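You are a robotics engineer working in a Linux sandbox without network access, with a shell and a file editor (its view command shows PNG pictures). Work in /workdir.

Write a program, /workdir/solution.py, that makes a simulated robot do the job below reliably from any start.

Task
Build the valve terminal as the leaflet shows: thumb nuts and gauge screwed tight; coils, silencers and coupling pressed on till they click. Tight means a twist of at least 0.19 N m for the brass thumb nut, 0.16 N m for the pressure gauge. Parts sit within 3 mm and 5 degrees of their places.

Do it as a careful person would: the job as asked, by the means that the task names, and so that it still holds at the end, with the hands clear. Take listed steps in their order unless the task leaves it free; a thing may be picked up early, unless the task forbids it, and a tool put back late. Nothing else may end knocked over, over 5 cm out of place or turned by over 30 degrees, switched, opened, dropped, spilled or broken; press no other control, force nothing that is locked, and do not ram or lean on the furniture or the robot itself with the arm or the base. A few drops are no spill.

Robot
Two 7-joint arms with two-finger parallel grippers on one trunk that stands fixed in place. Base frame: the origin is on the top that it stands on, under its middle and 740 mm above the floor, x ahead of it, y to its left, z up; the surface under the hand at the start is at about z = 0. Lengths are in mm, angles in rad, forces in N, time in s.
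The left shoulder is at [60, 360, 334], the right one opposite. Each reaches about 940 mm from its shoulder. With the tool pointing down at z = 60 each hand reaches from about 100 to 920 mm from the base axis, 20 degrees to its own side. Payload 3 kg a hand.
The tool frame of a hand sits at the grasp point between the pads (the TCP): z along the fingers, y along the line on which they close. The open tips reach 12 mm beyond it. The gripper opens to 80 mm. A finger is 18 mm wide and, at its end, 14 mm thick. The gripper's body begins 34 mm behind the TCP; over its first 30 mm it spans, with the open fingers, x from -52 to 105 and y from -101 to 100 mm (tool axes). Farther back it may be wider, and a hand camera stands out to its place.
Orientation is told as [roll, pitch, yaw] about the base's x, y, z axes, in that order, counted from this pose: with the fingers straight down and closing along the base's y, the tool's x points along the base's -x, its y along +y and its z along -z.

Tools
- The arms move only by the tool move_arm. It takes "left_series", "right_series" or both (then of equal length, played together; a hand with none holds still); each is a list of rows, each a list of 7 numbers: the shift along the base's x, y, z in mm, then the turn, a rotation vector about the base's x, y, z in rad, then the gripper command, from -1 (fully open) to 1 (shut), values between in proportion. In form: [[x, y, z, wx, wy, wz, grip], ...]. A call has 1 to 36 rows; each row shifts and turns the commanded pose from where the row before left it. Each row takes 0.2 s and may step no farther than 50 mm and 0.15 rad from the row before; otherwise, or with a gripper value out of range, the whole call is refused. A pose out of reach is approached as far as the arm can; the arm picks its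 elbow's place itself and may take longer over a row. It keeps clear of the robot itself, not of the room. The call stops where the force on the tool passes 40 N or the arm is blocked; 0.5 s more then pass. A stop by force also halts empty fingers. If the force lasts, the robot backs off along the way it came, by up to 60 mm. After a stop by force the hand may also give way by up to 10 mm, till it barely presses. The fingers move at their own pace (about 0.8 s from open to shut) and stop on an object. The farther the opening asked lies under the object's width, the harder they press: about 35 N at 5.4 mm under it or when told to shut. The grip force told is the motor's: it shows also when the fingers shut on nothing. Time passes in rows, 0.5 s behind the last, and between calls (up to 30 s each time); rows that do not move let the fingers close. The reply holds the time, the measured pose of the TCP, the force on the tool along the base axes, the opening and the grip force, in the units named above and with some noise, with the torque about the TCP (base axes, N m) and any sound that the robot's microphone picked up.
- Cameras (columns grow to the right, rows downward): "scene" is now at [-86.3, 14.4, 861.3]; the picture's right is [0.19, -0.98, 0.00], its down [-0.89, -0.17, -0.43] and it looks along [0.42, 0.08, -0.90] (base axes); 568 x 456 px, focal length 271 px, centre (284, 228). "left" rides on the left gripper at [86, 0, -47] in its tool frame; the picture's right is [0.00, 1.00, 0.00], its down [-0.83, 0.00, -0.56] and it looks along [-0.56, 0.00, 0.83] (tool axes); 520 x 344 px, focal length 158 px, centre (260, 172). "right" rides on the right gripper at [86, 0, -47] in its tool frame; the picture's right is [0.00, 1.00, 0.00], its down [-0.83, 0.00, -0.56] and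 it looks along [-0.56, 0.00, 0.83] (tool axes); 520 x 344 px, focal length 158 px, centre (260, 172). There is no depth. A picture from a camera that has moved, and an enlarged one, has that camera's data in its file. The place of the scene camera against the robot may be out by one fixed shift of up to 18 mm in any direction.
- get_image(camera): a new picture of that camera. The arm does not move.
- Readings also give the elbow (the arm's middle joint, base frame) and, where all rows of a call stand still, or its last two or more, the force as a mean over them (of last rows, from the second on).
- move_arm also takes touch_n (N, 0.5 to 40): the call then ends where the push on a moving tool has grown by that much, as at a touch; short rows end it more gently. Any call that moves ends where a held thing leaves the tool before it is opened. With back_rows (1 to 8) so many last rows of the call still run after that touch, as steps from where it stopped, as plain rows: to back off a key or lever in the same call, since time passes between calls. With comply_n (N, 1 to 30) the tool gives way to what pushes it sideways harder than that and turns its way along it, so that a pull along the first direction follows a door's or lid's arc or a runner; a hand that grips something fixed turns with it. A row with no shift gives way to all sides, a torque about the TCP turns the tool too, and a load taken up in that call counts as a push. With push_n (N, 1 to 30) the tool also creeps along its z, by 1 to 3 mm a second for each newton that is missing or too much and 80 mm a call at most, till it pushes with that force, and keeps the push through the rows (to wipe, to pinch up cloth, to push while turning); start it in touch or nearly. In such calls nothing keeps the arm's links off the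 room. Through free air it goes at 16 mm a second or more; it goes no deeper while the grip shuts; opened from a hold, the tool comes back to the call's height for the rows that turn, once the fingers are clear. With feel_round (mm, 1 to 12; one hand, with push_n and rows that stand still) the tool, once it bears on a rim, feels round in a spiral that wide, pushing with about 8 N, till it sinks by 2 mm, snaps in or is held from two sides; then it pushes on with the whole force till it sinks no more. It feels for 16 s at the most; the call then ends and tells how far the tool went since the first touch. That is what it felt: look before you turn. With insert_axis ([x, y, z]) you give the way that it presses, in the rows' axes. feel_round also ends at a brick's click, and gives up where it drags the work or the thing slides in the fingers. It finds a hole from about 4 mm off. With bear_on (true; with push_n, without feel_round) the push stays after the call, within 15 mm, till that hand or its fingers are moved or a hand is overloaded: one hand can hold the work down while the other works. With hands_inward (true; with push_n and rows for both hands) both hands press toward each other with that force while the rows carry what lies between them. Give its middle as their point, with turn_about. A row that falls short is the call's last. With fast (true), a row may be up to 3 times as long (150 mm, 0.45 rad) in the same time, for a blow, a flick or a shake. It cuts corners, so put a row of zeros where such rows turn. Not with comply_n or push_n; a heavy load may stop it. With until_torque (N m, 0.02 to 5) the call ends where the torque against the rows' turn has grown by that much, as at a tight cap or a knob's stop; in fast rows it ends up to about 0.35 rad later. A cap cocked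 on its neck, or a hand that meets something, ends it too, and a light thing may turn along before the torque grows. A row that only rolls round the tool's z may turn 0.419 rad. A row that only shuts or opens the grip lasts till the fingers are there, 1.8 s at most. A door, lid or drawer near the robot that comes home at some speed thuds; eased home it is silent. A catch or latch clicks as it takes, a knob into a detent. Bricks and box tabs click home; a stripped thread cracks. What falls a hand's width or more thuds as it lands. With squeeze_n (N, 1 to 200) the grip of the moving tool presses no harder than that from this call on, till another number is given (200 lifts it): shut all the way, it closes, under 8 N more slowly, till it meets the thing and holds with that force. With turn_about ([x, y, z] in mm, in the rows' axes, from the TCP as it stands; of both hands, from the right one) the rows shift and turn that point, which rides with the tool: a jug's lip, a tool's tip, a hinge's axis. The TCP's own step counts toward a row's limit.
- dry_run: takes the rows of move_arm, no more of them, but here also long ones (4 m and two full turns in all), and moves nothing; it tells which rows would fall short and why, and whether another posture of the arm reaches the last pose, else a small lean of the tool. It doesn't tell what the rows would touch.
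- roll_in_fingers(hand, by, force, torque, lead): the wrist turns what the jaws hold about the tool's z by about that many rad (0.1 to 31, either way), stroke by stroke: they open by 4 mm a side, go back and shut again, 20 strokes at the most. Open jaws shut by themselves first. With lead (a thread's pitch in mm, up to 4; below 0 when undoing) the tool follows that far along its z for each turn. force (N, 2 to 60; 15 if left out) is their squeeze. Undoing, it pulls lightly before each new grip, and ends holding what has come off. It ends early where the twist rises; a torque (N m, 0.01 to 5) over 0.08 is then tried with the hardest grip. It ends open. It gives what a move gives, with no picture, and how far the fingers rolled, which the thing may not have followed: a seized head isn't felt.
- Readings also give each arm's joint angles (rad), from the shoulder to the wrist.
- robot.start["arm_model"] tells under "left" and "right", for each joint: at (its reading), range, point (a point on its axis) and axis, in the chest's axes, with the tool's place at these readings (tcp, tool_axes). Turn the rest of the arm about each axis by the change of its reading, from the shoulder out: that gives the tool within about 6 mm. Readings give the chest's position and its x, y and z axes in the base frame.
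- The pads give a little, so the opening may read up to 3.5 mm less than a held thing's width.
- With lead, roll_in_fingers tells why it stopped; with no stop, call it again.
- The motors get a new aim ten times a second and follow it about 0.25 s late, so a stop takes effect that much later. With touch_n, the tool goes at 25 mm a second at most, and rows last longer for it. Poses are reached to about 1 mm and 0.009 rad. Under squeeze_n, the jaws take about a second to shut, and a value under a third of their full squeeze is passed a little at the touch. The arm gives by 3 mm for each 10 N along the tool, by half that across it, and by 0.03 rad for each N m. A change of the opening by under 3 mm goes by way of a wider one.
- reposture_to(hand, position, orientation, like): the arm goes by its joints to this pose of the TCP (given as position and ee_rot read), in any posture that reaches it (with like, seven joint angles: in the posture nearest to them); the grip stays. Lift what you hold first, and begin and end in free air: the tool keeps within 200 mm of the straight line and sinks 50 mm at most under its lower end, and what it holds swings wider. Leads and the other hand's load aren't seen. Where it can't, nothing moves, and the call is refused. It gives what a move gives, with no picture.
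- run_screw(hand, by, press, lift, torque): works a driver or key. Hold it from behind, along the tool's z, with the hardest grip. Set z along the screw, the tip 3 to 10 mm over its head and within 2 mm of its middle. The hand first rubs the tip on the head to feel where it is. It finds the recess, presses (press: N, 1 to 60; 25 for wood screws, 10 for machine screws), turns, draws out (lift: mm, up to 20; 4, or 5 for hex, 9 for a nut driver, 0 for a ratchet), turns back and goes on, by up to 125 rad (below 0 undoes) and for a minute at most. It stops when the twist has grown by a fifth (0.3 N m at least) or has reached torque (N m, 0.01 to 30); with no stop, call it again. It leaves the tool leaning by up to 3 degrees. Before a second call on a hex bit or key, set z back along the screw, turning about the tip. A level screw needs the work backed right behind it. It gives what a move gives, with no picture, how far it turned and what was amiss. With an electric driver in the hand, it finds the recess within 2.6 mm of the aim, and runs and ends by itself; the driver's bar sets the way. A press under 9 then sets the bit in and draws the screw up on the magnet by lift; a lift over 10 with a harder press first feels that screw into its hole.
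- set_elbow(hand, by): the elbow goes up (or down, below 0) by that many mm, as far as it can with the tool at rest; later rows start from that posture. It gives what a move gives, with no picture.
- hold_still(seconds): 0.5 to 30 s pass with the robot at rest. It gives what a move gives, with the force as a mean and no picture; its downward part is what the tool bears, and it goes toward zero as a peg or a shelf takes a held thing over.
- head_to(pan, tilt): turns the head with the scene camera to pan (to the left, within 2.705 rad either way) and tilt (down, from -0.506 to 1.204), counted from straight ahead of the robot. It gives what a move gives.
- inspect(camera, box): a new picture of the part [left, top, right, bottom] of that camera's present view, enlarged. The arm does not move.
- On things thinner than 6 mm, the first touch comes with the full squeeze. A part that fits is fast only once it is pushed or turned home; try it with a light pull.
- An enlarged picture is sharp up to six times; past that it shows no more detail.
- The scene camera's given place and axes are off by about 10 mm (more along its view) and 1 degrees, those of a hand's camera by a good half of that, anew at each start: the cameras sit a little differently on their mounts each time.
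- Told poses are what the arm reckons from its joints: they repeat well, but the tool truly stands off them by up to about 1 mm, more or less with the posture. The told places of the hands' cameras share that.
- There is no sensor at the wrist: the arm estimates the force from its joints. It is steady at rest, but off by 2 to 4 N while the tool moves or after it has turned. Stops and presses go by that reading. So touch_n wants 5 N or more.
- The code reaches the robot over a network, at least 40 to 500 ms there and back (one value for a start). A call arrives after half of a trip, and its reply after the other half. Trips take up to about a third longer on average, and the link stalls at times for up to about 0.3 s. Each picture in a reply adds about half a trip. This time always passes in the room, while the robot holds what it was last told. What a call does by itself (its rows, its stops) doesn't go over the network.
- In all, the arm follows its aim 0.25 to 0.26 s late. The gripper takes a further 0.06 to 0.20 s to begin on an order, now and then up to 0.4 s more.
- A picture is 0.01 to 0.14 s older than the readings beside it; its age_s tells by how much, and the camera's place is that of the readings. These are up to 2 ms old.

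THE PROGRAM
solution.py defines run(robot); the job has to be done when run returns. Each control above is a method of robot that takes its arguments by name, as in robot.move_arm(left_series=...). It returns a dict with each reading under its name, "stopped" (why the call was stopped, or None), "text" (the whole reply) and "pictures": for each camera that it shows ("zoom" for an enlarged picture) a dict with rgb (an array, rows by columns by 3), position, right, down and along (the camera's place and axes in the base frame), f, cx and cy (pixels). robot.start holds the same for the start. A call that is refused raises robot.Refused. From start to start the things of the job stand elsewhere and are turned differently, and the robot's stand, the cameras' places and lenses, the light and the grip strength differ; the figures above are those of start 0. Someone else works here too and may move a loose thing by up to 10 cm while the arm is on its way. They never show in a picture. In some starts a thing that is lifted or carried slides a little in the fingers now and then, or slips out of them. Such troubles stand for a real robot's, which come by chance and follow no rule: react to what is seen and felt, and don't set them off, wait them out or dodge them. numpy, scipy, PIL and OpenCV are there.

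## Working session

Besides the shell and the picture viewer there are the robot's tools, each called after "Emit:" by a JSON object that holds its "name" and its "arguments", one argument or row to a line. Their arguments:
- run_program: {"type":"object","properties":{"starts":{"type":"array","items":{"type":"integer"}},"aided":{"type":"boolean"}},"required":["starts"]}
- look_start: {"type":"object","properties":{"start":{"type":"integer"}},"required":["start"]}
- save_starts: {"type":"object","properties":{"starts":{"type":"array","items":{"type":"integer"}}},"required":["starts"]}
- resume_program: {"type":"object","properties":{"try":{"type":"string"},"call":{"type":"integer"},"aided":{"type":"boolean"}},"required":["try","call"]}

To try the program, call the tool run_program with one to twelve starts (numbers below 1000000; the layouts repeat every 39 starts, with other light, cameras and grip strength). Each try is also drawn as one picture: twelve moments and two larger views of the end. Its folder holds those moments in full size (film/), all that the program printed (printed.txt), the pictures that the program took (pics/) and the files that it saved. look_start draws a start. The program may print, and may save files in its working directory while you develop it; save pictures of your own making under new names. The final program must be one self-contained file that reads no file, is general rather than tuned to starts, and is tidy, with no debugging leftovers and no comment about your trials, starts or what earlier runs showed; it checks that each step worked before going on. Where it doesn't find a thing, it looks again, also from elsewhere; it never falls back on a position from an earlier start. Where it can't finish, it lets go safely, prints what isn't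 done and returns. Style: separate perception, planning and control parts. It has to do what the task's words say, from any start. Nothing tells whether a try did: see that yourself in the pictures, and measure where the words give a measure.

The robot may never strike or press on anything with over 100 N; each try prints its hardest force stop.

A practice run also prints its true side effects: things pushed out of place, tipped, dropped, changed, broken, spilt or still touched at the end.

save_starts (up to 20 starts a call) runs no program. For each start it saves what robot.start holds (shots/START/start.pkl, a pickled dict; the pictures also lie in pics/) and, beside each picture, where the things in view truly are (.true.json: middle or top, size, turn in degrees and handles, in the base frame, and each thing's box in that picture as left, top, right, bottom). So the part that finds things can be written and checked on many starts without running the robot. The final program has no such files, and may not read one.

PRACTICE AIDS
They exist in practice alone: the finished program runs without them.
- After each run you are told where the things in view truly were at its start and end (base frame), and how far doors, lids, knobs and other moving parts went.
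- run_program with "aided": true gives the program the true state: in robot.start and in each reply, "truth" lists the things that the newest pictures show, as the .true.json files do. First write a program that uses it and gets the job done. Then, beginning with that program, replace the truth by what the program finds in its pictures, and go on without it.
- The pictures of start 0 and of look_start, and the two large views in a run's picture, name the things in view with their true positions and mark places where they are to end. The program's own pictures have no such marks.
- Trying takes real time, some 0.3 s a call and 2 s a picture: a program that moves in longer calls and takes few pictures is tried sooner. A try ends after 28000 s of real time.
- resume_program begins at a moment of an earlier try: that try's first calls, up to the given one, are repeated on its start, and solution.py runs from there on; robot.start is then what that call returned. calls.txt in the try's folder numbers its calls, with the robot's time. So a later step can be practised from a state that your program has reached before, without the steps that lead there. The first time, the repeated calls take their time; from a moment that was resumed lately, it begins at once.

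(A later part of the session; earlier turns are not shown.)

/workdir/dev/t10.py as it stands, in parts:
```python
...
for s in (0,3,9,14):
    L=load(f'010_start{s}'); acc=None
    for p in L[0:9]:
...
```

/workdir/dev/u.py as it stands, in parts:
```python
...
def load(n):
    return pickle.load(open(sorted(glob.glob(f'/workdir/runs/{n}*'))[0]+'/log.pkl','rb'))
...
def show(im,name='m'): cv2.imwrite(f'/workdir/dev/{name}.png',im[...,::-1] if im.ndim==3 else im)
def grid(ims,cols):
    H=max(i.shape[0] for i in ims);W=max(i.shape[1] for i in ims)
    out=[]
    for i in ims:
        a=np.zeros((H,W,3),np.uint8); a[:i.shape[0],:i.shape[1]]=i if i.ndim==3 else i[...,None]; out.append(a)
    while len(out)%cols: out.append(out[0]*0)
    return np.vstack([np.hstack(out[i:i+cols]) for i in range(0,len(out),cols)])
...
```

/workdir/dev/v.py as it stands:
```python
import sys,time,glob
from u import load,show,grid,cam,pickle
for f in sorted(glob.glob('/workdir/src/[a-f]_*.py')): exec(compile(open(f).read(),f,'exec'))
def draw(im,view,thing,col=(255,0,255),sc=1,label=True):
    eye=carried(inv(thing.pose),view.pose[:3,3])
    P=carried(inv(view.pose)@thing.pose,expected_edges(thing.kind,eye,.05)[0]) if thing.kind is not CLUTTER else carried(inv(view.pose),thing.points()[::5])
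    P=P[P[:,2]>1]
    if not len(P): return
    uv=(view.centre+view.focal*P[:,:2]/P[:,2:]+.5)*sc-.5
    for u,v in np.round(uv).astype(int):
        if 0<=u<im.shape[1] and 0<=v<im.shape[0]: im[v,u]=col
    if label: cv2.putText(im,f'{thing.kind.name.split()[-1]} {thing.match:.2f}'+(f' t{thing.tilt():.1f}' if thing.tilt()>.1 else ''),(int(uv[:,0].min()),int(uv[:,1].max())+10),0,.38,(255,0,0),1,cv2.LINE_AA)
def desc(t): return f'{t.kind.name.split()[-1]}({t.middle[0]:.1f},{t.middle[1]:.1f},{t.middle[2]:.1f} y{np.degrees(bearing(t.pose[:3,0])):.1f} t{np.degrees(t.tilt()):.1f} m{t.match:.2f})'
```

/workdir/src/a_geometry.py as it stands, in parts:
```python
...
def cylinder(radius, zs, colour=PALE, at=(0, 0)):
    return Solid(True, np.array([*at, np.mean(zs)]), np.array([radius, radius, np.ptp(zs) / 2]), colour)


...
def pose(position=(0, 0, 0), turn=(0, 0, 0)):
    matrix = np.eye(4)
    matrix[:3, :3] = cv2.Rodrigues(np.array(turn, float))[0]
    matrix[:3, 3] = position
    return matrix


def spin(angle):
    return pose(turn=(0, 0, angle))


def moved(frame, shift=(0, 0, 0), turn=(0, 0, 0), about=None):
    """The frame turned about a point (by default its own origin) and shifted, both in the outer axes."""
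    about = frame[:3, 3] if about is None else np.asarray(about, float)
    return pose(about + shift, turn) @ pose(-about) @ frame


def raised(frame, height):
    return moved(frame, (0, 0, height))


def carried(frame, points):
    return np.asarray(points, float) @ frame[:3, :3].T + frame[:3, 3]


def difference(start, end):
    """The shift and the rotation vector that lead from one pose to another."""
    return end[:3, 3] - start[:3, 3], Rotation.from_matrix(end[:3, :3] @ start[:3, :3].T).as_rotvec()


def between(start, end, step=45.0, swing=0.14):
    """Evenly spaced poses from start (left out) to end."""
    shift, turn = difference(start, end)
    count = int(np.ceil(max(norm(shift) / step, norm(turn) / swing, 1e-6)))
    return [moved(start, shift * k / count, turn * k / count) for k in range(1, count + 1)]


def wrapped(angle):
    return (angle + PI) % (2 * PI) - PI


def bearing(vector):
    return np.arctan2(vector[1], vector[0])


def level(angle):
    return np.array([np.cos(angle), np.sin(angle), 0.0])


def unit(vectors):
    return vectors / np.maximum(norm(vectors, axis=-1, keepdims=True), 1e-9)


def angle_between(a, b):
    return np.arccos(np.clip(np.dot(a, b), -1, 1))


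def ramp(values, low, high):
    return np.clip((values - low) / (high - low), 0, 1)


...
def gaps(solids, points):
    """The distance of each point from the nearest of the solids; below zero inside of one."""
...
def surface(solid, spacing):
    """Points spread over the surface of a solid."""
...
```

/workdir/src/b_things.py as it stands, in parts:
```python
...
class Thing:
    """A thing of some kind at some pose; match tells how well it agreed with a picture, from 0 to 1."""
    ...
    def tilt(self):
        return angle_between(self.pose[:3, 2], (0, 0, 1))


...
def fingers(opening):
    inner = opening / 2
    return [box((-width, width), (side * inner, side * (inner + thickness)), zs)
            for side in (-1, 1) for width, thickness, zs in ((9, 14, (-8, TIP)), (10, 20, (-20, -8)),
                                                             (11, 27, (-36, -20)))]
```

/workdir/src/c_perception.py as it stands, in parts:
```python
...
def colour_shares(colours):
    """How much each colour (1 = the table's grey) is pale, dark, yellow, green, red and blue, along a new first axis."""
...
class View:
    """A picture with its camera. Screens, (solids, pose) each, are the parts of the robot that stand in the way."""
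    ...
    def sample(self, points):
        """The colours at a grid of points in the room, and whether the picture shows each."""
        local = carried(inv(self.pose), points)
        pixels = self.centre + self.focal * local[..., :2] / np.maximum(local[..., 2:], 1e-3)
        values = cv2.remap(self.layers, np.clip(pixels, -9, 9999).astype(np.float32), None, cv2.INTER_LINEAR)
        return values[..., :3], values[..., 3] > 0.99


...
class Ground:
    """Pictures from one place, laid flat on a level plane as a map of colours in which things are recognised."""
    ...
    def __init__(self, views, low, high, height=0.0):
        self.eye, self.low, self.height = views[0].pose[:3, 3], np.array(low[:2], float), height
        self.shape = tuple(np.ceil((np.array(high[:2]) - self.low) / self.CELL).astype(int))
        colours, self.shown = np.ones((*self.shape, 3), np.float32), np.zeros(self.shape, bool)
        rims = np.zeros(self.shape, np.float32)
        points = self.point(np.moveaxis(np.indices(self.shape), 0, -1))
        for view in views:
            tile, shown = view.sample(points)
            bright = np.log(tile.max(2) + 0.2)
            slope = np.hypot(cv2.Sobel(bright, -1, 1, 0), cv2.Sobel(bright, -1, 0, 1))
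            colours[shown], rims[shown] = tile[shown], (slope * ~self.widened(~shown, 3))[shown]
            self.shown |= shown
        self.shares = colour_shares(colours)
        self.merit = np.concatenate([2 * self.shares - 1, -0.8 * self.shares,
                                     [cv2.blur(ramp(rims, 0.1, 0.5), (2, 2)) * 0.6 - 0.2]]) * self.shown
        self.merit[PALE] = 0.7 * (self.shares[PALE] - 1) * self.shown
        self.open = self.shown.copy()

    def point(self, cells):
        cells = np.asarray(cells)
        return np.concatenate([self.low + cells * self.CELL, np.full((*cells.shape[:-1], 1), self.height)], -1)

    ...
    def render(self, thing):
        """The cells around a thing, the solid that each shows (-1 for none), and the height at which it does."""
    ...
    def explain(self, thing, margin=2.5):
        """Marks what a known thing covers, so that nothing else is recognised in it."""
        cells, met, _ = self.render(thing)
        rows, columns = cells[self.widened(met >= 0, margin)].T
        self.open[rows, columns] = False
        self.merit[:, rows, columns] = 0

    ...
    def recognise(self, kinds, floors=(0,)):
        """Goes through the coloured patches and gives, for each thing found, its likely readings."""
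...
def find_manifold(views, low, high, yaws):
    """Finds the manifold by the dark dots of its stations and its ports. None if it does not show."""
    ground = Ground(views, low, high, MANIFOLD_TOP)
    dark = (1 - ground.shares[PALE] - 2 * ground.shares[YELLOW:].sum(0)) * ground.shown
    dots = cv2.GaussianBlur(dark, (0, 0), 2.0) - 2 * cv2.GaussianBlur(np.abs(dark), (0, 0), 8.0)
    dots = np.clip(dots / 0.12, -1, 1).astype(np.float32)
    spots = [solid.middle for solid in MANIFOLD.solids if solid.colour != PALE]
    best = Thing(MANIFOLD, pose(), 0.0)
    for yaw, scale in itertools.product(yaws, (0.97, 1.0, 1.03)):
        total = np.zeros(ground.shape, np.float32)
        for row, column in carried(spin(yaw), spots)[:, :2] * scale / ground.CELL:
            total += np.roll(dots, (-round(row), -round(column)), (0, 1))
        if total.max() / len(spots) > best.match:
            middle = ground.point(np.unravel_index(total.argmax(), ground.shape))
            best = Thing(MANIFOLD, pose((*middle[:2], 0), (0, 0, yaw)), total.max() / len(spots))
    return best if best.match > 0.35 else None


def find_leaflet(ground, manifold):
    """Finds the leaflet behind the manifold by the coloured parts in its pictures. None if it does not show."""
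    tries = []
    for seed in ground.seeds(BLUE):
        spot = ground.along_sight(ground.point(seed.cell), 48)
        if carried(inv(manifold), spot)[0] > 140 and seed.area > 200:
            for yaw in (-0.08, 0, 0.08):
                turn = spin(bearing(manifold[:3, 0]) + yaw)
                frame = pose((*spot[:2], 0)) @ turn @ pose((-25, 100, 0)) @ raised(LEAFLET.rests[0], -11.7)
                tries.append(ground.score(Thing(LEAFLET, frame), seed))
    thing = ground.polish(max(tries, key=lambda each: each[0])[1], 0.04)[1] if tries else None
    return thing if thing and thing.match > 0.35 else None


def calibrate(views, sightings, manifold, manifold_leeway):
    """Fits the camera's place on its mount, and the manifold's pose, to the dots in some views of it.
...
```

```bash
cd /workdir/src && cat > d_planning.py <<'E'
# ======================================================================================================================
# Planning
# ======================================================================================================================

SIDES = {"right": -1, "left": 1}
SHOULDERS = {side: np.array([60.0, 360 * sign, 334]) for side, sign in SIDES.items()}
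JOINT_LOW = np.array([-2.862, -1.728, -2.862, 0.47, -2.862, -0.576, -3.648])
JOINT_HIGH = np.array([2.862, 1.728, 2.862, 3.0, 2.862, 3.124, 2.077])
UPPER_ARM, FOREARM, WRIST = np.array([82.5, 0, 316]), np.array([-82.5, 0, 384]), np.array([-88.0, 0, 207])
# The robot's columns and its mast: place, height, true radius, and the distance that the robot keeps from each.
PILLARS = (((60, -360), 420, 74, 108), ((60, 360), 420, 74, 108), ((0, 0), 900, 36, 42))
CLEAR_HEIGHT = 102.0  # above everything on the manifold and round it


def tool_pose(position, heading, lean=0.0):
    """The tool pointing down, its camera looking toward the heading; with a lean its body goes that way."""
    return pose(position, (0, 0, heading)) @ pose(turn=(0, lean + PI, 0))


def heading_of(tool):
    return bearing(tool[:3, 1]) - PI / 2


def about(axis, angles):
    """Rotation matrices about y (axis 1) or z (axis 2)."""
    first, second = (axis + 1) % 3, (axis + 2) % 3
    matrix = np.zeros((*np.shape(angles), 3, 3))
    matrix[..., axis, axis] = 1
    matrix[..., first, first] = matrix[..., second, second] = np.cos(angles)
    matrix[..., second, first] = np.sin(angles)
    matrix[..., first, second] = -matrix[..., second, first]
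    return matrix


def rod(start, end, radius):
    """A cylinder between two points, as solids and their pose."""
    way = unit(end - start)
    turn = unit(np.cross((0, 0, 1), way) + 1e-7) * angle_between(way, (0, 0, 1))
    return [cylinder(radius, (0, norm(end - start)))], pose(start, turn)


class Kinematics:
    """The links of one arm. The left one is the right one's mirror image."""

    def __init__(self, side):
        self.side, self.shoulder = side, SHOULDERS[side]
        self.mirror = np.diag([1.0, -SIDES[side], 1])

    def chain(self, joints):
        """The tool's pose, and a point on each joint's axis and that axis."""
        turns = list(itertools.accumulate((about(2 - k % 2, angle) for k, angle in enumerate(joints)), np.matmul))
        elbow = self.shoulder + self.mirror @ turns[2] @ UPPER_ARM
        wrist = elbow + self.mirror @ turns[3] @ FOREARM
        tool = pose(wrist + self.mirror @ turns[5] @ WRIST)
        tool[:3, :3] = self.mirror @ turns[6] @ self.mirror
        axes = np.array([turn[:, 2 - k % 2] for k, turn in enumerate(turns)]) @ self.mirror * self.mirror[1, 1]
        return tool, np.array([self.shoulder] * 3 + [elbow, wrist, wrist, tool[:3, 3]]), axes

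    def screens(self, joints):
        """The links as they stand in a camera's way."""
        tool, points, axes = self.chain(joints)
        shoulder, elbow, wrist = points[2:5]
        foot = shoulder * (1, 1, 0)
        return [rod(foot, shoulder, 76), ([box((-160, 25), (-92, 92), (0, 12))], pose(foot)),
                rod(shoulder - 135 * axes[1], shoulder + 135 * axes[1], 66), rod(shoulder, elbow, 90),
                rod(elbow - 115 * axes[3], elbow + 115 * axes[3], 66), rod(elbow, wrist, 95),
                rod(wrist, carried(tool, (0, 0, -207)), 70)]

    def postures(self, tool):
        """Joint angles that give a pose, and how awkward each posture is; the easiest first."""
        last = np.arange(JOINT_LOW[6], JOINT_HIGH[6], 0.04)
        hand = self.mirror @ tool[:3, :3] @ self.mirror @ about(2, -last)
        wrist = self.mirror @ (tool[:3, 3] - self.shoulder) - hand @ WRIST
        upper, fore = norm(UPPER_ARM), norm(FOREARM)
        bends = np.arctan2(UPPER_ARM[0], UPPER_ARM[2]) - np.arctan2(FOREARM[0], FOREARM[2])
        found = []
        with np.errstate(invalid="ignore"):
            q4 = np.arccos((np.sum(wrist ** 2, 1) - upper ** 2 - fore ** 2) / (2 * upper * fore)) + bends
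            in_forearm, in_hand = FOREARM + about(1, -q4) @ UPPER_ARM, np.einsum("nij,ni->nj", hand, wrist)
            spread = np.arccos(in_forearm[:, 2] / np.hypot(in_hand[:, 0], in_hand[:, 2]))
            for wrist_sign in (1, -1):
                q6 = wrapped(wrist_sign * spread - np.arctan2(in_hand[:, 0], in_hand[:, 2]))
                q5 = wrapped(bearing(in_forearm.T) - bearing(np.einsum("nij,nj->in", about(1, q6), in_hand)))
                arm = hand @ about(1, -q6) @ about(2, -q5) @ about(1, -q4)
                for sign in (1, -1):
                    found.append(np.c_[bearing(sign * arm[:, :, 2].T), sign * np.arccos(arm[:, 2, 2]),
                                       np.arctan2(sign * arm[:, 2, 1], -sign * arm[:, 2, 0]), q4, q5, q6, last,
                                       arm[:, 2] @ UPPER_ARM, wrist[:, 2]])
            joints, elbow_up, wrist_up = np.split(np.vstack(found), (7, 8), axis=1)
            room = np.minimum(joints - JOINT_LOW, JOINT_HIGH - joints)
            costs = (2 * np.maximum(0.5 - room, 0).sum(1) + np.abs(joints) @ (0.05, 0, 0.2, 0, 0.5, 0, 0)
                     + np.maximum(150 - elbow_up[:, 0], 0) / 60)
            usable = np.flatnonzero((room.min(1) > 0.08) & (elbow_up[:, 0] > -40) & (wrist_up[:, 0] > -200))
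        order = usable[np.argsort(costs[usable])]
        return joints[order], costs[order]

    def strain(self, tools):
        """How awkward the easiest posture is, at the worst of some poses."""
        return max(min(self.postures(tool)[1], default=np.inf) for tool in tools)

    def glide(self, joints, tools):
        """The posture after following poses with the least motion of the joints. None if one reaches its end."""
        joints = np.array(joints, float)
        for goal in tools:
            for _ in range(2):
                tool, points, axes = self.chain(joints)
                slopes = np.vstack([np.cross(axes, tool[:3, 3] - points).T / 300, axes.T])
                shift, turn = difference(tool, goal)
                joints += slopes.T @ np.linalg.solve(slopes @ slopes.T + 1e-4 * np.eye(6), np.r_[shift / 300, turn])
            if norm(shift) > 15 or np.minimum(joints - JOINT_LOW, JOINT_HIGH - joints).min() < 0.02:
                return None
        return joints

    def polar(self, tool):
        """Radius and bearing of the tool about the arm's column."""
        offset = tool[:2, 3] - self.shoulder[:2]
        return norm(offset), bearing(offset)

    def place(self, radius, azimuth, z):
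        return self.shoulder * (1, 1, 0) + radius * level(azimuth) + (0, 0, z)


class Room:
    """What the hand has to keep clear of: the table, the robot's pillars and the given things."""

    HAND_POINTS = np.vstack([surface(solid, 25) for solid in HAND_BODY])

    def __init__(self, things):
        self.points = np.vstack([thing.points() for thing in things] + [np.zeros((0, 3))])

    def near(self, point, radius, above=-1.0):
        room = Room([])
        room.points = self.points[(norm(self.points[:, :2] - point[:2], axis=1) < radius) & (self.points[:, 2] > above)]
        return room

    def gap(self, solids, frame):
        """The distance of solids from the things, counted up to 30 mm."""
        points = carried(inv(frame), self.points)
        low = np.min([solid.middle - solid.half for solid in solids], 0) - 30
        high = np.max([solid.middle + solid.half for solid in solids], 0) + 30
        return gaps(solids, points[((points > low) & (points < high)).all(1)]).min(initial=30.0)

    def clearance(self, tool, opening, load=None):
        """The distance of the hand, and of the load that it holds, from the things.

        It is below zero also where they are in the table or too near the robot.
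        """
        body = carried(tool, self.HAND_POINTS)
        rest = carried(tool, finger_corners(opening))
        if min(body[:, 2].min() - 2, rest[:, 2].min()) < 0.7:
            return -1.0
        clearance = self.gap(HAND_BODY + fingers(opening), tool)
        if load:
            rest = np.vstack([rest, carried(tool, load.points()[::7])])
            clearance = min(clearance, self.gap(load.kind.solids, tool @ load.pose))
        for place, height, radius, berth in PILLARS:
            for points, least in ((body, berth), (rest, radius)):
                if ((norm(points[:, :2] - place, axis=1) < least) & (points[:, 2] < height)).any():
                    return -1.0
        return clearance

    def is_free(self, tools, opening, load, margin=8.0):
        return all(self.near(tool[:3, 3], 330, 60).clearance(tool, opening, load) > margin for tool in tools)


def finger_corners(opening):
    return np.vstack([solid.middle + CORNERS * solid.half for solid in fingers(opening)])


def lifted(tool, load=None, height=CLEAR_HEIGHT):
    """The pose straight above at which the hand and its load hang no lower than a height."""
    points = [Room.HAND_POINTS, finger_corners(80)] + ([load.points()] if load else [])
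    return raised(tool, max(height - carried(tool, np.vstack(points))[:, 2].min(), 0))


def through(start, tools, step=45.0):
    """Closely spaced poses on the straight ways from the start through some poses."""
    return [each for a, b in zip([start, *tools], tools) for each in between(a, b, step)]


def route(arm, start, goal, turn, bulge=0.0, rise=0.0, turning=(0, 1)):
    """Poses that swing round the arm's column from start to goal while the tool turns about the vertical.

    The way bulges outward and rises by so much in its middle; the tool turns during the given share of it.
    """
    (first, begin), (last, end) = arm.polar(start), arm.polar(goal)
    leaning = difference(start, moved(goal, turn=(0, 0, -turn)))[1]
    length = np.hypot((end - begin) * max(first, last), last - first) + abs(goal[2, 3] - start[2, 3])
    count = int(max((length + 3 * abs(bulge) + 3 * rise) / 45,
                    (abs(turn) + norm(leaning)) / 0.14 / (turning[1] - turning[0]))) + 1
    tools = []
    for share in np.arange(1, count + 1) / count:
        hump, turned = min(3 * share, 1, 3 - 3 * share), ramp(share, *turning)
        tool = spin(turn * turned) @ pose(turn=leaning * turned) @ start
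        tool[:3, 3] = arm.place(first + (last - first) * share + bulge * hump, begin + (end - begin) * share,
                                start[2, 3] + (goal[2, 3] - start[2, 3]) * share + rise * hump)
        tools.append(tool)
    return tools


def routes(arm, joints, start, goal, then, room, opening, load):
    """Free ways to the goal that the arm can follow from its posture, and on through the poses that come then."""
    shortest = wrapped(heading_of(goal) - heading_of(start))
    ending = through(goal, then)
    for turn in (shortest, shortest - np.copysign(2 * PI, shortest)):
        for rise, bulge in itertools.product((0, 130), (0, -70, 70, -150, 150)):
            if arm.glide(joints, route(arm, start, goal, turn, bulge, rise) + ending) is None:
                if rise:
                    break
                continue
            for turning in ((0, 1), (0.4, 1), (0, 0.6), (0.3, 0.7)):
                tools = route(arm, start, goal, turn, bulge, rise, turning)
                if room.is_free(tools[:-1], opening, load) and arm.glide(joints, tools + ending) is not None:
                    yield tools
                    break


def stagings(arm, goal, then, load):
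    """Poses in free air, each with a posture from which the arm gets to the goal and through what comes then."""
    high = lifted(goal, load, CLEAR_HEIGHT + 55)
    radius, azimuth = arm.polar(high)
    staging = high.copy()
    if radius > 360:
        inward = min(-SIDES[arm.side] * azimuth, 0.95)
        staging[:3, 3] = arm.place(360, -SIDES[arm.side] * inward, high[2, 3])
        staging = moved(staging, turn=(0, 0, arm.polar(staging)[1] - azimuth))
    way_back = route(arm, goal, staging, wrapped(heading_of(staging) - heading_of(goal)))
    tried = []
    for joints in arm.postures(goal)[0]:
        if all(np.abs(joints - other).max() > 0.35 for other in tried):
            tried.append(joints)
            staged = arm.glide(joints, way_back)
            if staged is not None and arm.glide(joints, through(goal, then)) is not None:
                yield staging, staged


# A way to hold a thing: the tool's pose, the width between the pads, and the thing in the tool's frame.
Grasp = namedtuple("Grasp", "tool width load")
# A pose of the tool at which it takes or leaves a thing, the opening of the fingers there, and the cost of both.
Visit = namedtuple("Visit", "cost tool opening")


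def as_held(thing, tool):
    """The thing in the tool's frame. A round thing's own turn tells nothing, so its y is laid along the tool's."""
    frame = inv(tool) @ thing.pose
    if thing.kind.period == 0:
        frame = frame @ spin(bearing(frame[1, :2]) - PI / 2)
    return Thing(thing.kind, frame, thing.match)


def skew(load):
    """The angle by which the tool leans against the axis of its load."""
    return angle_between(load.pose[:3, 2], (0, 0, -1))


def grasps(thing, leans):
    """Ways to take a thing with the pads closing level, and with the tool leaning by the given angles."""
    part, upright = thing.kind, thing.tilt() < 0.3
    if part.period:
        ways = [(bearing(thing.pose[:3, axis]), width) for axis, width in part.widths.items()
                if abs(thing.pose[2, axis]) < 0.5]
    else:
        bearings = np.arange(12) * PI / 12 if abs(thing.pose[2, 2]) > 0.99 else [bearing(thing.pose[:3, 2]) + PI / 2]
        ways = [(way, part.widths[1]) for way in bearings]
    core = carried(thing.pose, (0, 0, np.mean(part.zone)))
    floor = max(thing.points()[:, 2].min(), 0)
    top = carried(thing.pose, [(0, 0, z) for z in part.zone])[:, 2].max() + (8 if part.period and not upright else 0)
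    for (way, width), side, lean in itertools.product(ways, (-1, 1), leans):
        tool = tool_pose(core, way + side * PI / 2, lean)
        if upright and lean == 0:
            tools = [moved(tool, carried(thing.pose, (0, 0, hold)) - core) for hold in part.holds]
        else:
            tool = moved(tool, -3 * tool[:3, 2])
            tip = carried(tool, finger_corners(width))[:, 2].min()
            lift = max(floor + 1.2 - tip, 4 - carried(tool, Room.HAND_POINTS)[:, 2].min(), 0)
            tools = [raised(tool, lift)] if tip + lift < top - 2.5 else []
        for tool in tools:
            if gaps(HAND_BODY, carried(inv(tool), thing.points())).min() > 3:
                yield Grasp(tool, width, as_held(thing, tool))


def visit(room, tool, width, plays):
    """How the hand best stands at a pose, with one of the given plays between each pad and the thing."""
    best = Visit(np.inf, tool, width)
    for play in plays:
        clearance = room.clearance(tool, width + 2 * play)
        cost = max(10 - clearance, 0) ** 2 / 8 + (plays[0] - play) / 3
        if clearance > 1.0 and cost < best.cost:
            best = Visit(cost, tool, width + 2 * play)
        if clearance > 10:
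            break
    return best


def seatings(room, step, load, width):
    """The ways in which the hand can stand with its load on the seat; the room is in the manifold's frame."""
    part = step.part
    if skew(load) > (0.3 if part.fixing == "lay" else 1.1):
        return []
    room = room.near(step.seat[:3, 3], 250, above=MANIFOLD_TOP + 1 if skew(load) < 0.3 else -1.0)
    visits = []
    for angle in np.arange(0, 2 * PI - 0.01, part.period or PI / 8):
        tool = step.seat @ spin(angle) @ inv(load.pose)
        visits.append(visit(room, tool, width, (4, 2.5)))
    return [each for each in visits if each.cost < np.inf]


def lookouts(arm, point, heading, room):
    """Poses from which the hand's camera looks at a point on the table, the handiest first."""
    options = []
    for way, (back, height) in itertools.product(np.arange(12) * PI / 6, ((20, 150), (110, 170), (200, 220))):
        tool = tool_pose((*(point - back * level(way))[:2], height), way)
        cost = arm.strain([tool]) + 0.5 * abs(wrapped(way - heading)) + back / 70
        eye = carried(tool, (86, 0, -47))
        sight = eye + np.linspace(0, 0.8, 12)[:, None] * (point - eye)
        if cost < np.inf and all(norm(sight[:, :2] - pillar[0], axis=1).min() > pillar[2] + 15 for pillar in PILLARS):
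            options.append((cost, tool))
    for cost, tool in sorted(options, key=lambda option: option[0]):
        if room.is_free([tool], 80, None, margin=20):
            yield cost, tool


E
cd /workdir/dev; cat > p2.py <<'E'
from v import *
B={0:(355,100),3:(355,-100),9:(355,50),14:(355,-400)}
out=[]
for s in B:
    L=load(f'010_start{s}')[1:9]; t=time.time()
    scr=[rod(np.zeros(3),np.array([0,0,800.]),36),([box((0,70),(-32,32),(0,120))],pose())]
    for h in SIDES: scr+=Kinematics(h).screens(L[0]['q'][h])
    V=[View(p,np.eye(4),scr) for p in L]; print('views',time.time()-t)
    m=find_manifold(V,(100,-650),(560,450),np.arange(-3,4)*.03); print(m and desc(m),time.time()-t)
    c,m2,a=calibrate(V,[m.pose]*len(V),pose((*B[s],0)),.01); print(*difference(np.eye(4),c),a,time.time()-t)
    G=Ground(V,(-60,B[s][1]-550),(B[s][0]+380,B[s][1]+550)); print('ground',time.time()-t)
    lf=find_leaflet(G,m2); print(lf and (desc(lf),lf.pose[:3,3]-m2[:3,3]),time.time()-t)
    M=Thing(MANIFOLD,m2);G.explain(M)
    if lf: G.explain(lf)
    F=[f[0] for f in G.recognise(PARTS+(HOLDER,CAP))]; print(' '.join(map(desc,F)),time.time()-t)
    im=np.zeros((*G.shape,3),np.uint8);P=G.point(np.moveaxis(np.indices(G.shape),0,-1))
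    for v in V:
        c,sh=v.sample(P); im[sh]=np.clip(c[sh]*150,0,255)
    for th in F+[M]+([lf] if lf else []):
        cells,met,_=G.render(th); e=cv2.morphologyEx((met+1).astype(np.uint8),cv2.MORPH_GRADIENT,np.ones((2,2)))>0; im[tuple(cells[e].T)]=(255,0,255)
    im=np.ascontiguousarray(im[::-1,::-1])
    for th in F:
        r,c=np.array(G.shape)-(th.middle[:2]-G.low)/G.CELL; cv2.putText(im,f'{th.kind.name.split()[-1]} {th.match:.2f} t{th.tilt():.1f}',(int(c)-30,int(r)+22),0,.38,(255,255,0),1,cv2.LINE_AA)
    out.append(im)
show(grid(out,2))
E
python3 p2.py
```

```text
views 0.22110295295715332
None 0.7556891441345215Traceback (most recent call last):
  File "/workdir/dev/p2.py", line 10, in <module>
    c,m2,a=calibrate(V,[m.pose]*len(V),pose((*B[s],0)),.01); print(*difference(np.eye(4),c),a,time.time()-t)
                        ^^^^^^
AttributeError: 'NoneType' object has no attribute 'pose'
```

View /workdir/dev/m.png

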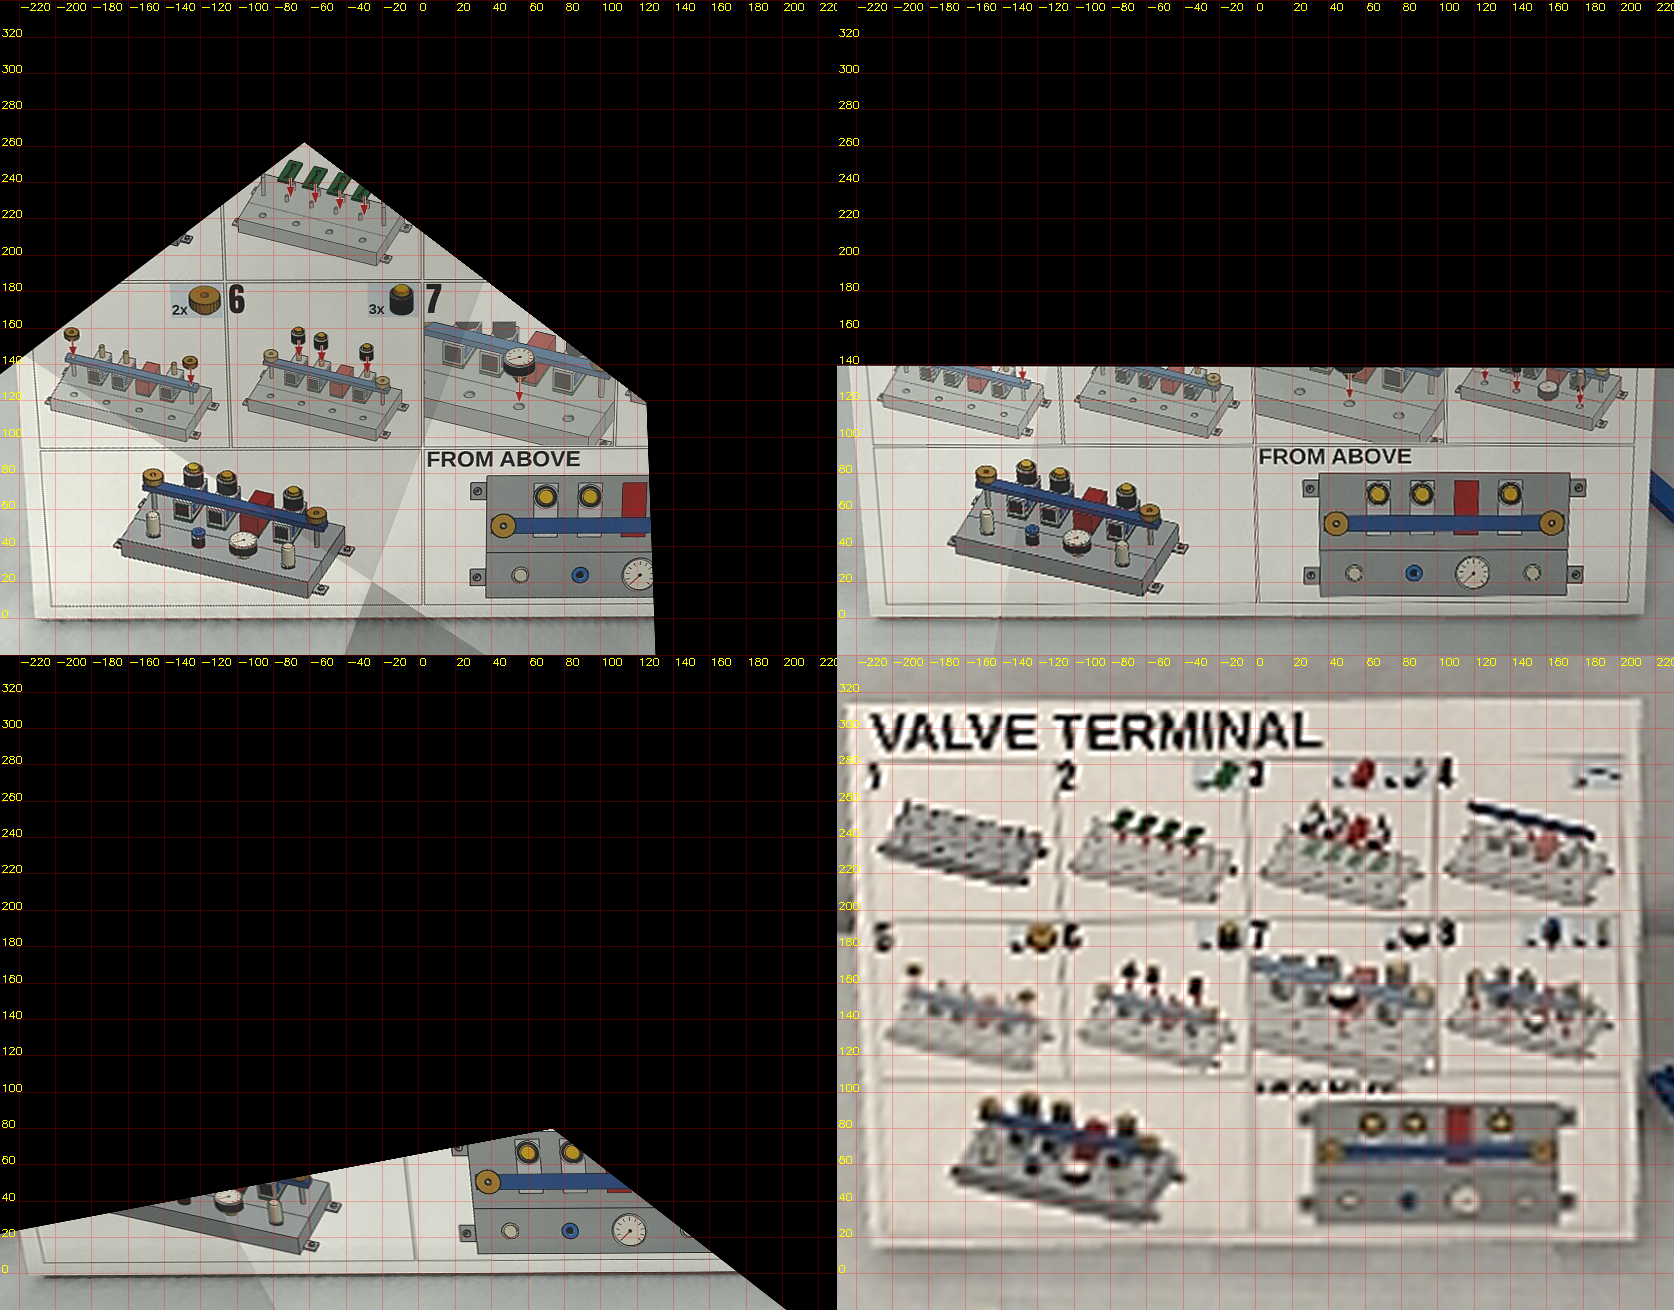

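```bash
cd /workdir/src && python3 - <<'E'
s=open('c_perception.py').read()
s=s.replace("        self.shares = colour_shares(colours)\n","        self.shares, self.brightness = colour_shares(colours), np.log(colours.max(2) + 0.2)\n")
a=s.index("    dark = (1 - ground.shares[PALE]"); b=s.index("def find_leaflet")
s=s[:a]+'''    darker = cv2.GaussianBlur(ground.brightness, (0, 0), 5.0) - cv2.GaussianBlur(ground.brightness, (0, 0), 1.6)
    coloured = cv2.GaussianBlur(ground.shares[YELLOW:].sum(0), (0, 0), 4.0)
    dots, busy = np.clip(darker / 0.15, -1, 1) * ground.shown - 3 * coloured, ramp(np.abs(darker), 0.02, 0.15)
    spots = np.array([solid.middle for solid in MANIFOLD.solids if solid.colour != PALE])
    best = Thing(MANIFOLD, pose(), 0.0)
    for yaw, scale in itertools.product(yaws, (0.97, 1.0, 1.03)):
        total = np.zeros(ground.shape, np.float32)
        for layer, places in ((dots, spots), (-busy, spots + (0, 20, 0))):
            for row, column in carried(spin(yaw), places)[:, :2] * scale / ground.CELL:
                total += np.roll(layer, (-round(row), -round(column)), (0, 1))
        if total.max() / len(spots) > best.match:
            middle = ground.point(np.unravel_index(total.argmax(), ground.shape))
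            best = Thing(MANIFOLD, pose((*middle[:2], 0), (0, 0, yaw)), total.max() / len(spots))
    return best if best.match > 0.35 else None


'''+s[b:]
open('c_perception.py','w').write(s)
E
cd ../dev; python3 p2.py
```

```text
views 0.19344615936279297
None 0.7632098197937012Traceback (most recent call last):
  File "/workdir/dev/p2.py", line 10, in <module>
    c,m2,a=calibrate(V,[m.pose]*len(V),pose((*B[s],0)),.01); print(*difference(np.eye(4),c),a,time.time()-t)
                        ^^^^^^
AttributeError: 'NoneType' object has no attribute 'pose'
```

```bash
cd /workdir/dev; cat > p3.py <<'E'
from v import *
L=load(f'010_start0')
scr=[rod(np.zeros(3),np.array([0,0,800.]),36),([box((0,70),(-32,32),(0,120))],pose())]
for h in SIDES: scr+=Kinematics(h).screens(L[0]['q'][h]); print(Kinematics(h).chain(L[0]['q'][h])[0],L[0]['poses'][h])
v=View(L[0],np.eye(4),scr); im=L[0]['rgb'].copy(); im[v.layers[...,3]<.5,1]//=2; show(im)
E
python3 p3.py
```

```text
[[  -0.201    0.979   -0.004  150.019]
 [   0.979    0.201    0.003 -810.434]
 [   0.003   -0.003   -1.     319.751]
 [   0.       0.       0.       1.   ]] (array([ 150. , -810.7,  320. ]), array([[-0.2  ,  0.98 , -0.001],
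       [ 0.98 ,  0.2  ,  0.002],
       [ 0.002, -0.001, -1.   ]]))
[[ -0.204  -0.979   0.001 150.579]
 [ -0.979   0.204  -0.002 810.231]
 [  0.002  -0.001  -1.    319.593]
 [  0.      0.      0.      1.   ]] (array([151. , 809.6, 319.6]), array([[-0.204, -0.979,  0.001],
       [-0.979,  0.204, -0.004],
       [ 0.004, -0.002, -1.   ]]))
```

View /workdir/dev/m.png

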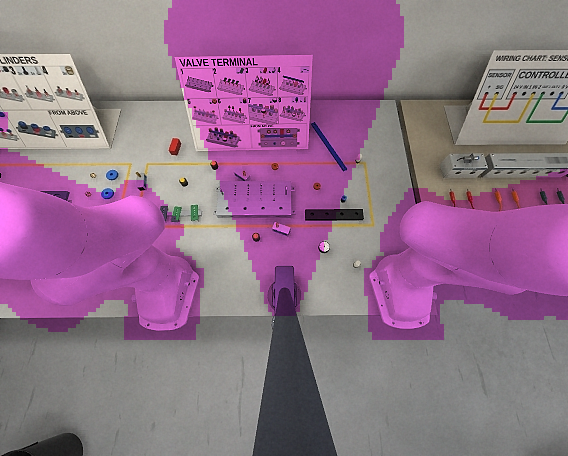

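```bash
cd /workdir/src && python3 - <<'E'
s=open('d_planning.py').read()
s=s.replace("((0, 0), 900, 36, 42))","((0, 0), 420, 36, 42))")
s=s.replace('''class Kinematics:''','''MAST_SCREENS = [rod(np.zeros(3), np.array([-200.0, 0, 700]), 30),
                ([box((-50, 50), (-26, 26), (0, 200)), cylinder(52, (0, 20))], pose())]


class Kinematics:''')
open('d_planning.py','w').write(s)
E
cd ../dev; sed -i 's/^    scr=\[rod.*/    scr=list(MAST_SCREENS)/' p2.py; python3 p2.py
```

```text
views 0.2437150478363037
manifold(339.5,101.2,40.0 y0.0 t0.0 m1.00) 0.8780007362365723
[  9.379 -24.531   1.09 ] [-0.04  -0.009  0.005] 0.11607142857142858 1.4541614055633545
ground 2.210258722305298
None 2.9264633655548096
plate(280.1,304.2,12.0 y-172.6 t0.0 m0.89) plate(273.8,364.6,12.0 y174.3 t0.0 m0.88) block(542.2,404.2,14.0 y169.8 t0.0 m0.92) bar(547.7,-167.7,4.0 y-152.0 t0.0 m0.88) cap(430.5,620.5,7.0 y55.1 t0.0 m0.82) cap(356.3,622.9,7.0 y58.6 t0.0 m0.85) valve(397.8,502.8,25.2 y5.6 t0.0 m0.50) coupling(323.4,-203.5,17.0 y151.0 t0.0 m0.93) nut(459.3,32.1,7.5 y-177.0 t0.0 m0.90) nut(379.0,-117.0,7.5 y170.2 t0.0 m0.94) coil(464.3,251.0,13.1 y-152.5 t0.0 m0.73) coil(397.2,354.4,13.1 y51.1 t0.0 m0.75) nut(196.6,91.9,12.1 y122.0 t90.0 m0.49) valve(404.0,127.1,25.2 y44.2 t0.0 m0.53) valve(218.2,7.9,25.2 y68.0 t0.0 m0.60) holder(271.1,-170.7,7.5 y90.2 t0.0 m0.95) gauge(153.8,-128.1,16.5 y153.2 t0.0 m0.58) silencer(480.5,-267.9,22.5 y68.3 t0.0 m0.68) silencer(98.4,-227.2,22.5 y-140.9 t0.0 m0.54) thing(298.4,408.5,12.5 y0.0 t0.0 m0.00) thing(608.8,7.3,12.5 y0.0 t0.0 m0.00) thing(589.7,219.1,12.5 y0.0 t0.0 m0.00) thing(607.3,216.0,12.5 y0.0 t0.0 m0.00) thing(591.0,19.6,12.5 y0.0 t0.0 m0.00) thing(602.7,231.5,12.5 y0.0 t0.0 m0.00) thing(589.9,79.4,12.5 y0.0 t0.0 m0.00) thing(592.0,-40.8,12.5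 y0.0 t0.0 m0.00) thing(622.2,281.0,12.5 y0.0 t0.0 m0.00) thing(596.2,184.0,12.5 y0.0 t0.0 m0.00) thing(182.2,85.7,12.5 y0.0 t0.0 m0.00) thing(614.8,237.3,12.5 y0.0 t0.0 m0.00) 8.476595401763916
views 0.15343952178955078
manifold(330.8,-111.2,40.0 y0.0 t0.0 m1.00) 0.6481552124023438
[-9.988 -2.717 15.716] [-0.003 -0.     0.014] 0.11160714285714286 1.027808666229248
ground 1.6271188259124756
None 2.0510413646698
plate(276.3,264.4,12.0 y176.9 t0.0 m0.86) plate(281.7,215.9,12.0 y-170.0 t0.0 m0.86) plate(275.6,157.5,12.0 y-176.7 t0.0 m0.85) plate(276.4,94.1,12.0 y175.4 t0.0 m0.84) block(494.3,325.5,14.0 y124.5 t0.0 m0.92) bar(496.5,34.3,4.0 y82.9 t0.0 m0.85) cap(428.8,411.8,7.0 y-142.0 t0.0 m0.71) cap(354.8,412.8,7.0 y-136.3 t0.0 m0.75) coupling(442.4,-282.4,17.0 y148.8 t0.0 m0.83) nut(443.0,-506.6,7.5 y130.8 t0.0 m0.90) nut(377.2,-320.8,7.5 y146.2 t0.0 m0.95) coil(482.2,-164.0,13.1 y147.0 t0.0 m0.63) coil(406.8,95.4,13.1 y-166.0 t0.0 m0.65) coil(181.5,-34.9,13.1 y174.9 t0.0 m0.45) holder(270.5,-372.5,7.5 y89.6 t0.0 m0.91) thing(632.6,-200.5,12.5 y0.0 t0.0 m0.00) thing(619.4,14.8,12.5 y0.0 t0.0 m0.00) thing(637.5,8.8,12.5 y0.0 t0.0 m0.00) thing(614.4,-184.0,12.5 y0.0 t0.0 m0.00) thing(633.6,25.3,12.5 y0.0 t0.0 m0.00) thing(401.8,194.6,12.5 y0.0 t0.0 m0.00) thing(404.4,219.0,12.5 y0.0 t0.0 m0.00) thing(410.1,-495.2,12.5 y0.0 t0.0 m0.00) thing(613.4,-245.7,12.5 y0.0 t0.0 m0.00) thing(615.3,-124.5,12.5 y0.0 t0.0 m0.00) thing(429.9,197.8,12.5 y0.0 t0.0 m0.00) thing(188.0,214.0,12.5 y0.0 t0.0 m0.00) thing(655.1,70.1,12.5 y0.0 t0.0 m0.00) thing(634.6,-226.2,12.5 y0.0 t0.0 m0.00) thing(635.5,-176.0,12.5 y0.0 t0.0 m0.00) thing(635.8,-151.2,12.5 y0.0 t0.0 m0.00) thing(625.0,-21.3,12.5 y0.0 t0.0 m0.00) thing(164.0,-95.2,12.5 y0.0 t0.0 m0.00) 7.079027891159058
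views 0.17486310005187988
manifold(333.3,54.2,40.0 y1.7 t0.0 m1.00) 0.681377649307251
[15.378 -3.844 -0.508] [-0.01  -0.013  0.008] 0.11086309523809523 1.1302580833435059
ground 1.7877986431121826
None 2.295574426651001
plate(280.7,310.1,12.0 y-165.4 t0.0 m0.82) plate(284.0,250.4,12.0 y171.6 t0.0 m0.82) plate(280.2,360.7,12.0 y-179.6 t0.0 m0.88) block(205.2,303.8,14.0 y126.7 t0.0 m0.95) bar(389.2,-257.2,4.0 y107.5 t0.0 m0.88) cap(427.3,562.8,7.0 y100.7 t0.0 m0.84) coupling(512.4,-220.0,17.0 y156.5 t0.0 m0.80) nut(453.4,225.0,7.5 y-168.5 t0.0 m0.88) nut(170.4,-272.7,7.5 y141.2 t0.0 m0.93) coil(421.3,346.9,13.1 y-147.4 t0.0 m0.67) coil(383.3,462.6,13.1 y-139.5 t0.0 m0.63) holder(271.0,-220.3,7.5 y90.1 t0.0 m0.95) silencer(420.0,-86.6,9.0 y2.4 t90.0 m0.83) thing(627.2,-44.7,12.5 y0.0 t0.0 m0.00) thing(618.4,167.6,12.5 y0.0 t0.0 m0.00) thing(636.3,164.2,12.5 y0.0 t0.0 m0.00) thing(609.7,-32.2,12.5 y0.0 t0.0 m0.00) thing(632.7,180.0,12.5 y0.0 t0.0 m0.00) thing(438.1,400.3,12.5 y0.0 t0.0 m0.00) thing(230.7,329.2,12.5 y0.0 t0.0 m0.00) thing(452.4,425.3,12.5 y0.0 t0.0 m0.00) thing(607.7,-92.3,12.5 y0.0 t0.0 m0.00) thing(611.6,28.3,12.5 y0.0 t0.0 m0.00) thing(220.6,191.7,12.5 y0.0 t0.0 m0.00) thing(189.6,57.7,12.5 y0.0 t0.0 m0.00) thing(631.0,-20.2,12.5 y0.0 t0.0 m0.00) thing(629.1,-69.9,12.5 y0.0 t0.0 m0.00) thing(631.7,4.7,12.5 y0.0 t0.0 m0.00) thing(654.7,227.6,12.5 y0.0 t0.0 m0.00) thing(115.1,-65.7,12.5 y0.0 t0.0 m0.00) 7.131350517272949
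views 0.174269437789917
manifold(344.5,-403.8,40.0 y0.0 t0.0 m0.87) 0.665759801864624
[10.239 10.903  6.275] [-0.002 -0.008  0.003] 0.12202380952380952 1.1308128833770752
ground 1.7896535396575928
None 2.27642560005188
plate(276.7,-198.3,12.0 y-175.9 t0.0 m0.91) plate(278.3,-140.2,12.0 y-179.2 t0.0 m0.93) plate(278.8,-33.3,12.0 y-179.7 t0.0 m0.94) plate(283.9,-88.0,12.0 y-172.9 t0.0 m0.92) block(117.7,-182.4,14.0 y93.8 t0.0 m0.89) bar(506.2,-704.1,4.0 y-165.8 t0.0 m0.94) cap(430.7,117.9,7.0 y-163.8 t0.0 m0.84) cap(354.9,117.6,7.0 y-161.5 t0.0 m0.85) cap(279.9,117.2,7.0 y82.0 t0.0 m0.86) valve(451.7,-197.0,25.2 y-136.0 t0.0 m0.53) coupling(440.9,-481.3,17.0 y139.5 t0.0 m0.86) coil(456.5,-425.5,13.1 y153.8 t0.0 m0.74) coil(209.8,-246.3,13.1 y171.2 t0.0 m0.64) coil(372.4,-210.5,13.1 y154.8 t0.0 m0.65) valve(401.3,-19.6,25.2 y150.8 t0.0 m0.43) valve(134.3,-106.1,25.2 y163.5 t0.0 m0.76) silencer(463.9,-275.7,22.5 y59.8 t0.0 m0.74) thing(652.3,-491.9,12.5 y0.0 t0.0 m0.00) thing(625.8,-271.4,12.5 y0.0 t0.0 m0.00) thing(644.7,-281.5,12.5 y0.0 t0.0 m0.00) thing(632.7,-471.7,12.5 y0.0 t0.0 m0.00) thing(639.4,-263.9,12.5 y0.0 t0.0 m0.00) thing(630.0,-411.7,12.5 y0.0 t0.0 m0.00) thing(635.3,-533.2,12.5 y0.0 t0.0 m0.00) thing(659.0,-222.8,12.5 y0.0 t0.0 m0.00) thing(633.8,-309.1,12.5 y0.0 t0.0 m0.00) thing(656.1,-518.0,12.5 y0.0 t0.0 m0.00) thing(652.8,-442.8,12.5 y0.0 t0.0 m0.00) thing(653.8,-467.7,12.5 y0.0 t0.0 m0.00) 7.202459812164307
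```

```bash
cd /workdir/dev; cat >> v.py <<'E'
PAL=np.array([(170,170,170),(0,0,0),(255,220,0),(0,200,0),(255,0,0),(0,80,255)],float)
def cls(sh): return np.einsum('k...,kc->...c',sh,PAL).astype(np.uint8)
E
cat > p4.py <<'E'
from v import *
out=[]
for s,pts in ((3,[(413,206),(189,201),(170,-98),(483,-215),(180,-35),(640,-200)]),(9,[(182,68),(449,412),(123,-67),(485,-89),(194,186),(630,-50)]),(0,[(423,148),(190,92),(95,-226)])):
    L=load(f'010_start{s}')[1:9]; scr=list(MAST_SCREENS)
    for h in SIDES: scr+=Kinematics(h).screens(L[0]['q'][h])
    V=[View(p,np.eye(4),scr) for p in L]
    for c in pts:
        P=np.dstack([*(np.indices((200,200))*-.5+50+np.array(c)[:,None,None]+np.array([15,0])[:,None,None]),np.zeros((200,200))]); im=np.zeros((200,200,3),np.float32)
        for v in V:
            col,sh=v.sample(P); im[sh]=col[sh]
        out+=[np.clip(im*150,0,255).astype(np.uint8),cls(colour_shares(im))]; print(s,c,np.percentile(im.max(2),[.3,1,2]).round(2))
show(grid(out,8))
E
python3 p4.py
```

```text
3 (413, 206) [0.6  0.66 0.71]
3 (189, 201) [0.48 0.56 0.6 ]
3 (170, -98) [0.23 0.26 0.3 ]
3 (483, -215) [0.12 0.23 0.25]
3 (180, -35) [0.31 0.35 0.37]
3 (640, -200) [0.3  0.36 0.43]
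9 (182, 68) [0.62 0.65 0.69]
9 (449, 412) [0.29 0.51 0.56]
9 (123, -67) [0.   0.   0.25]
9 (485, -89) [0.16 0.52 0.8 ]
9 (194, 186) [0.27 0.47 0.63]
9 (630, -50) [0.4  0.45 0.54]
0 (423, 148) [0.29 0.36 0.42]
0 (190, 92) [0.28 0.33 0.39]
0 (95, -226) [0. 0. 0.]
```

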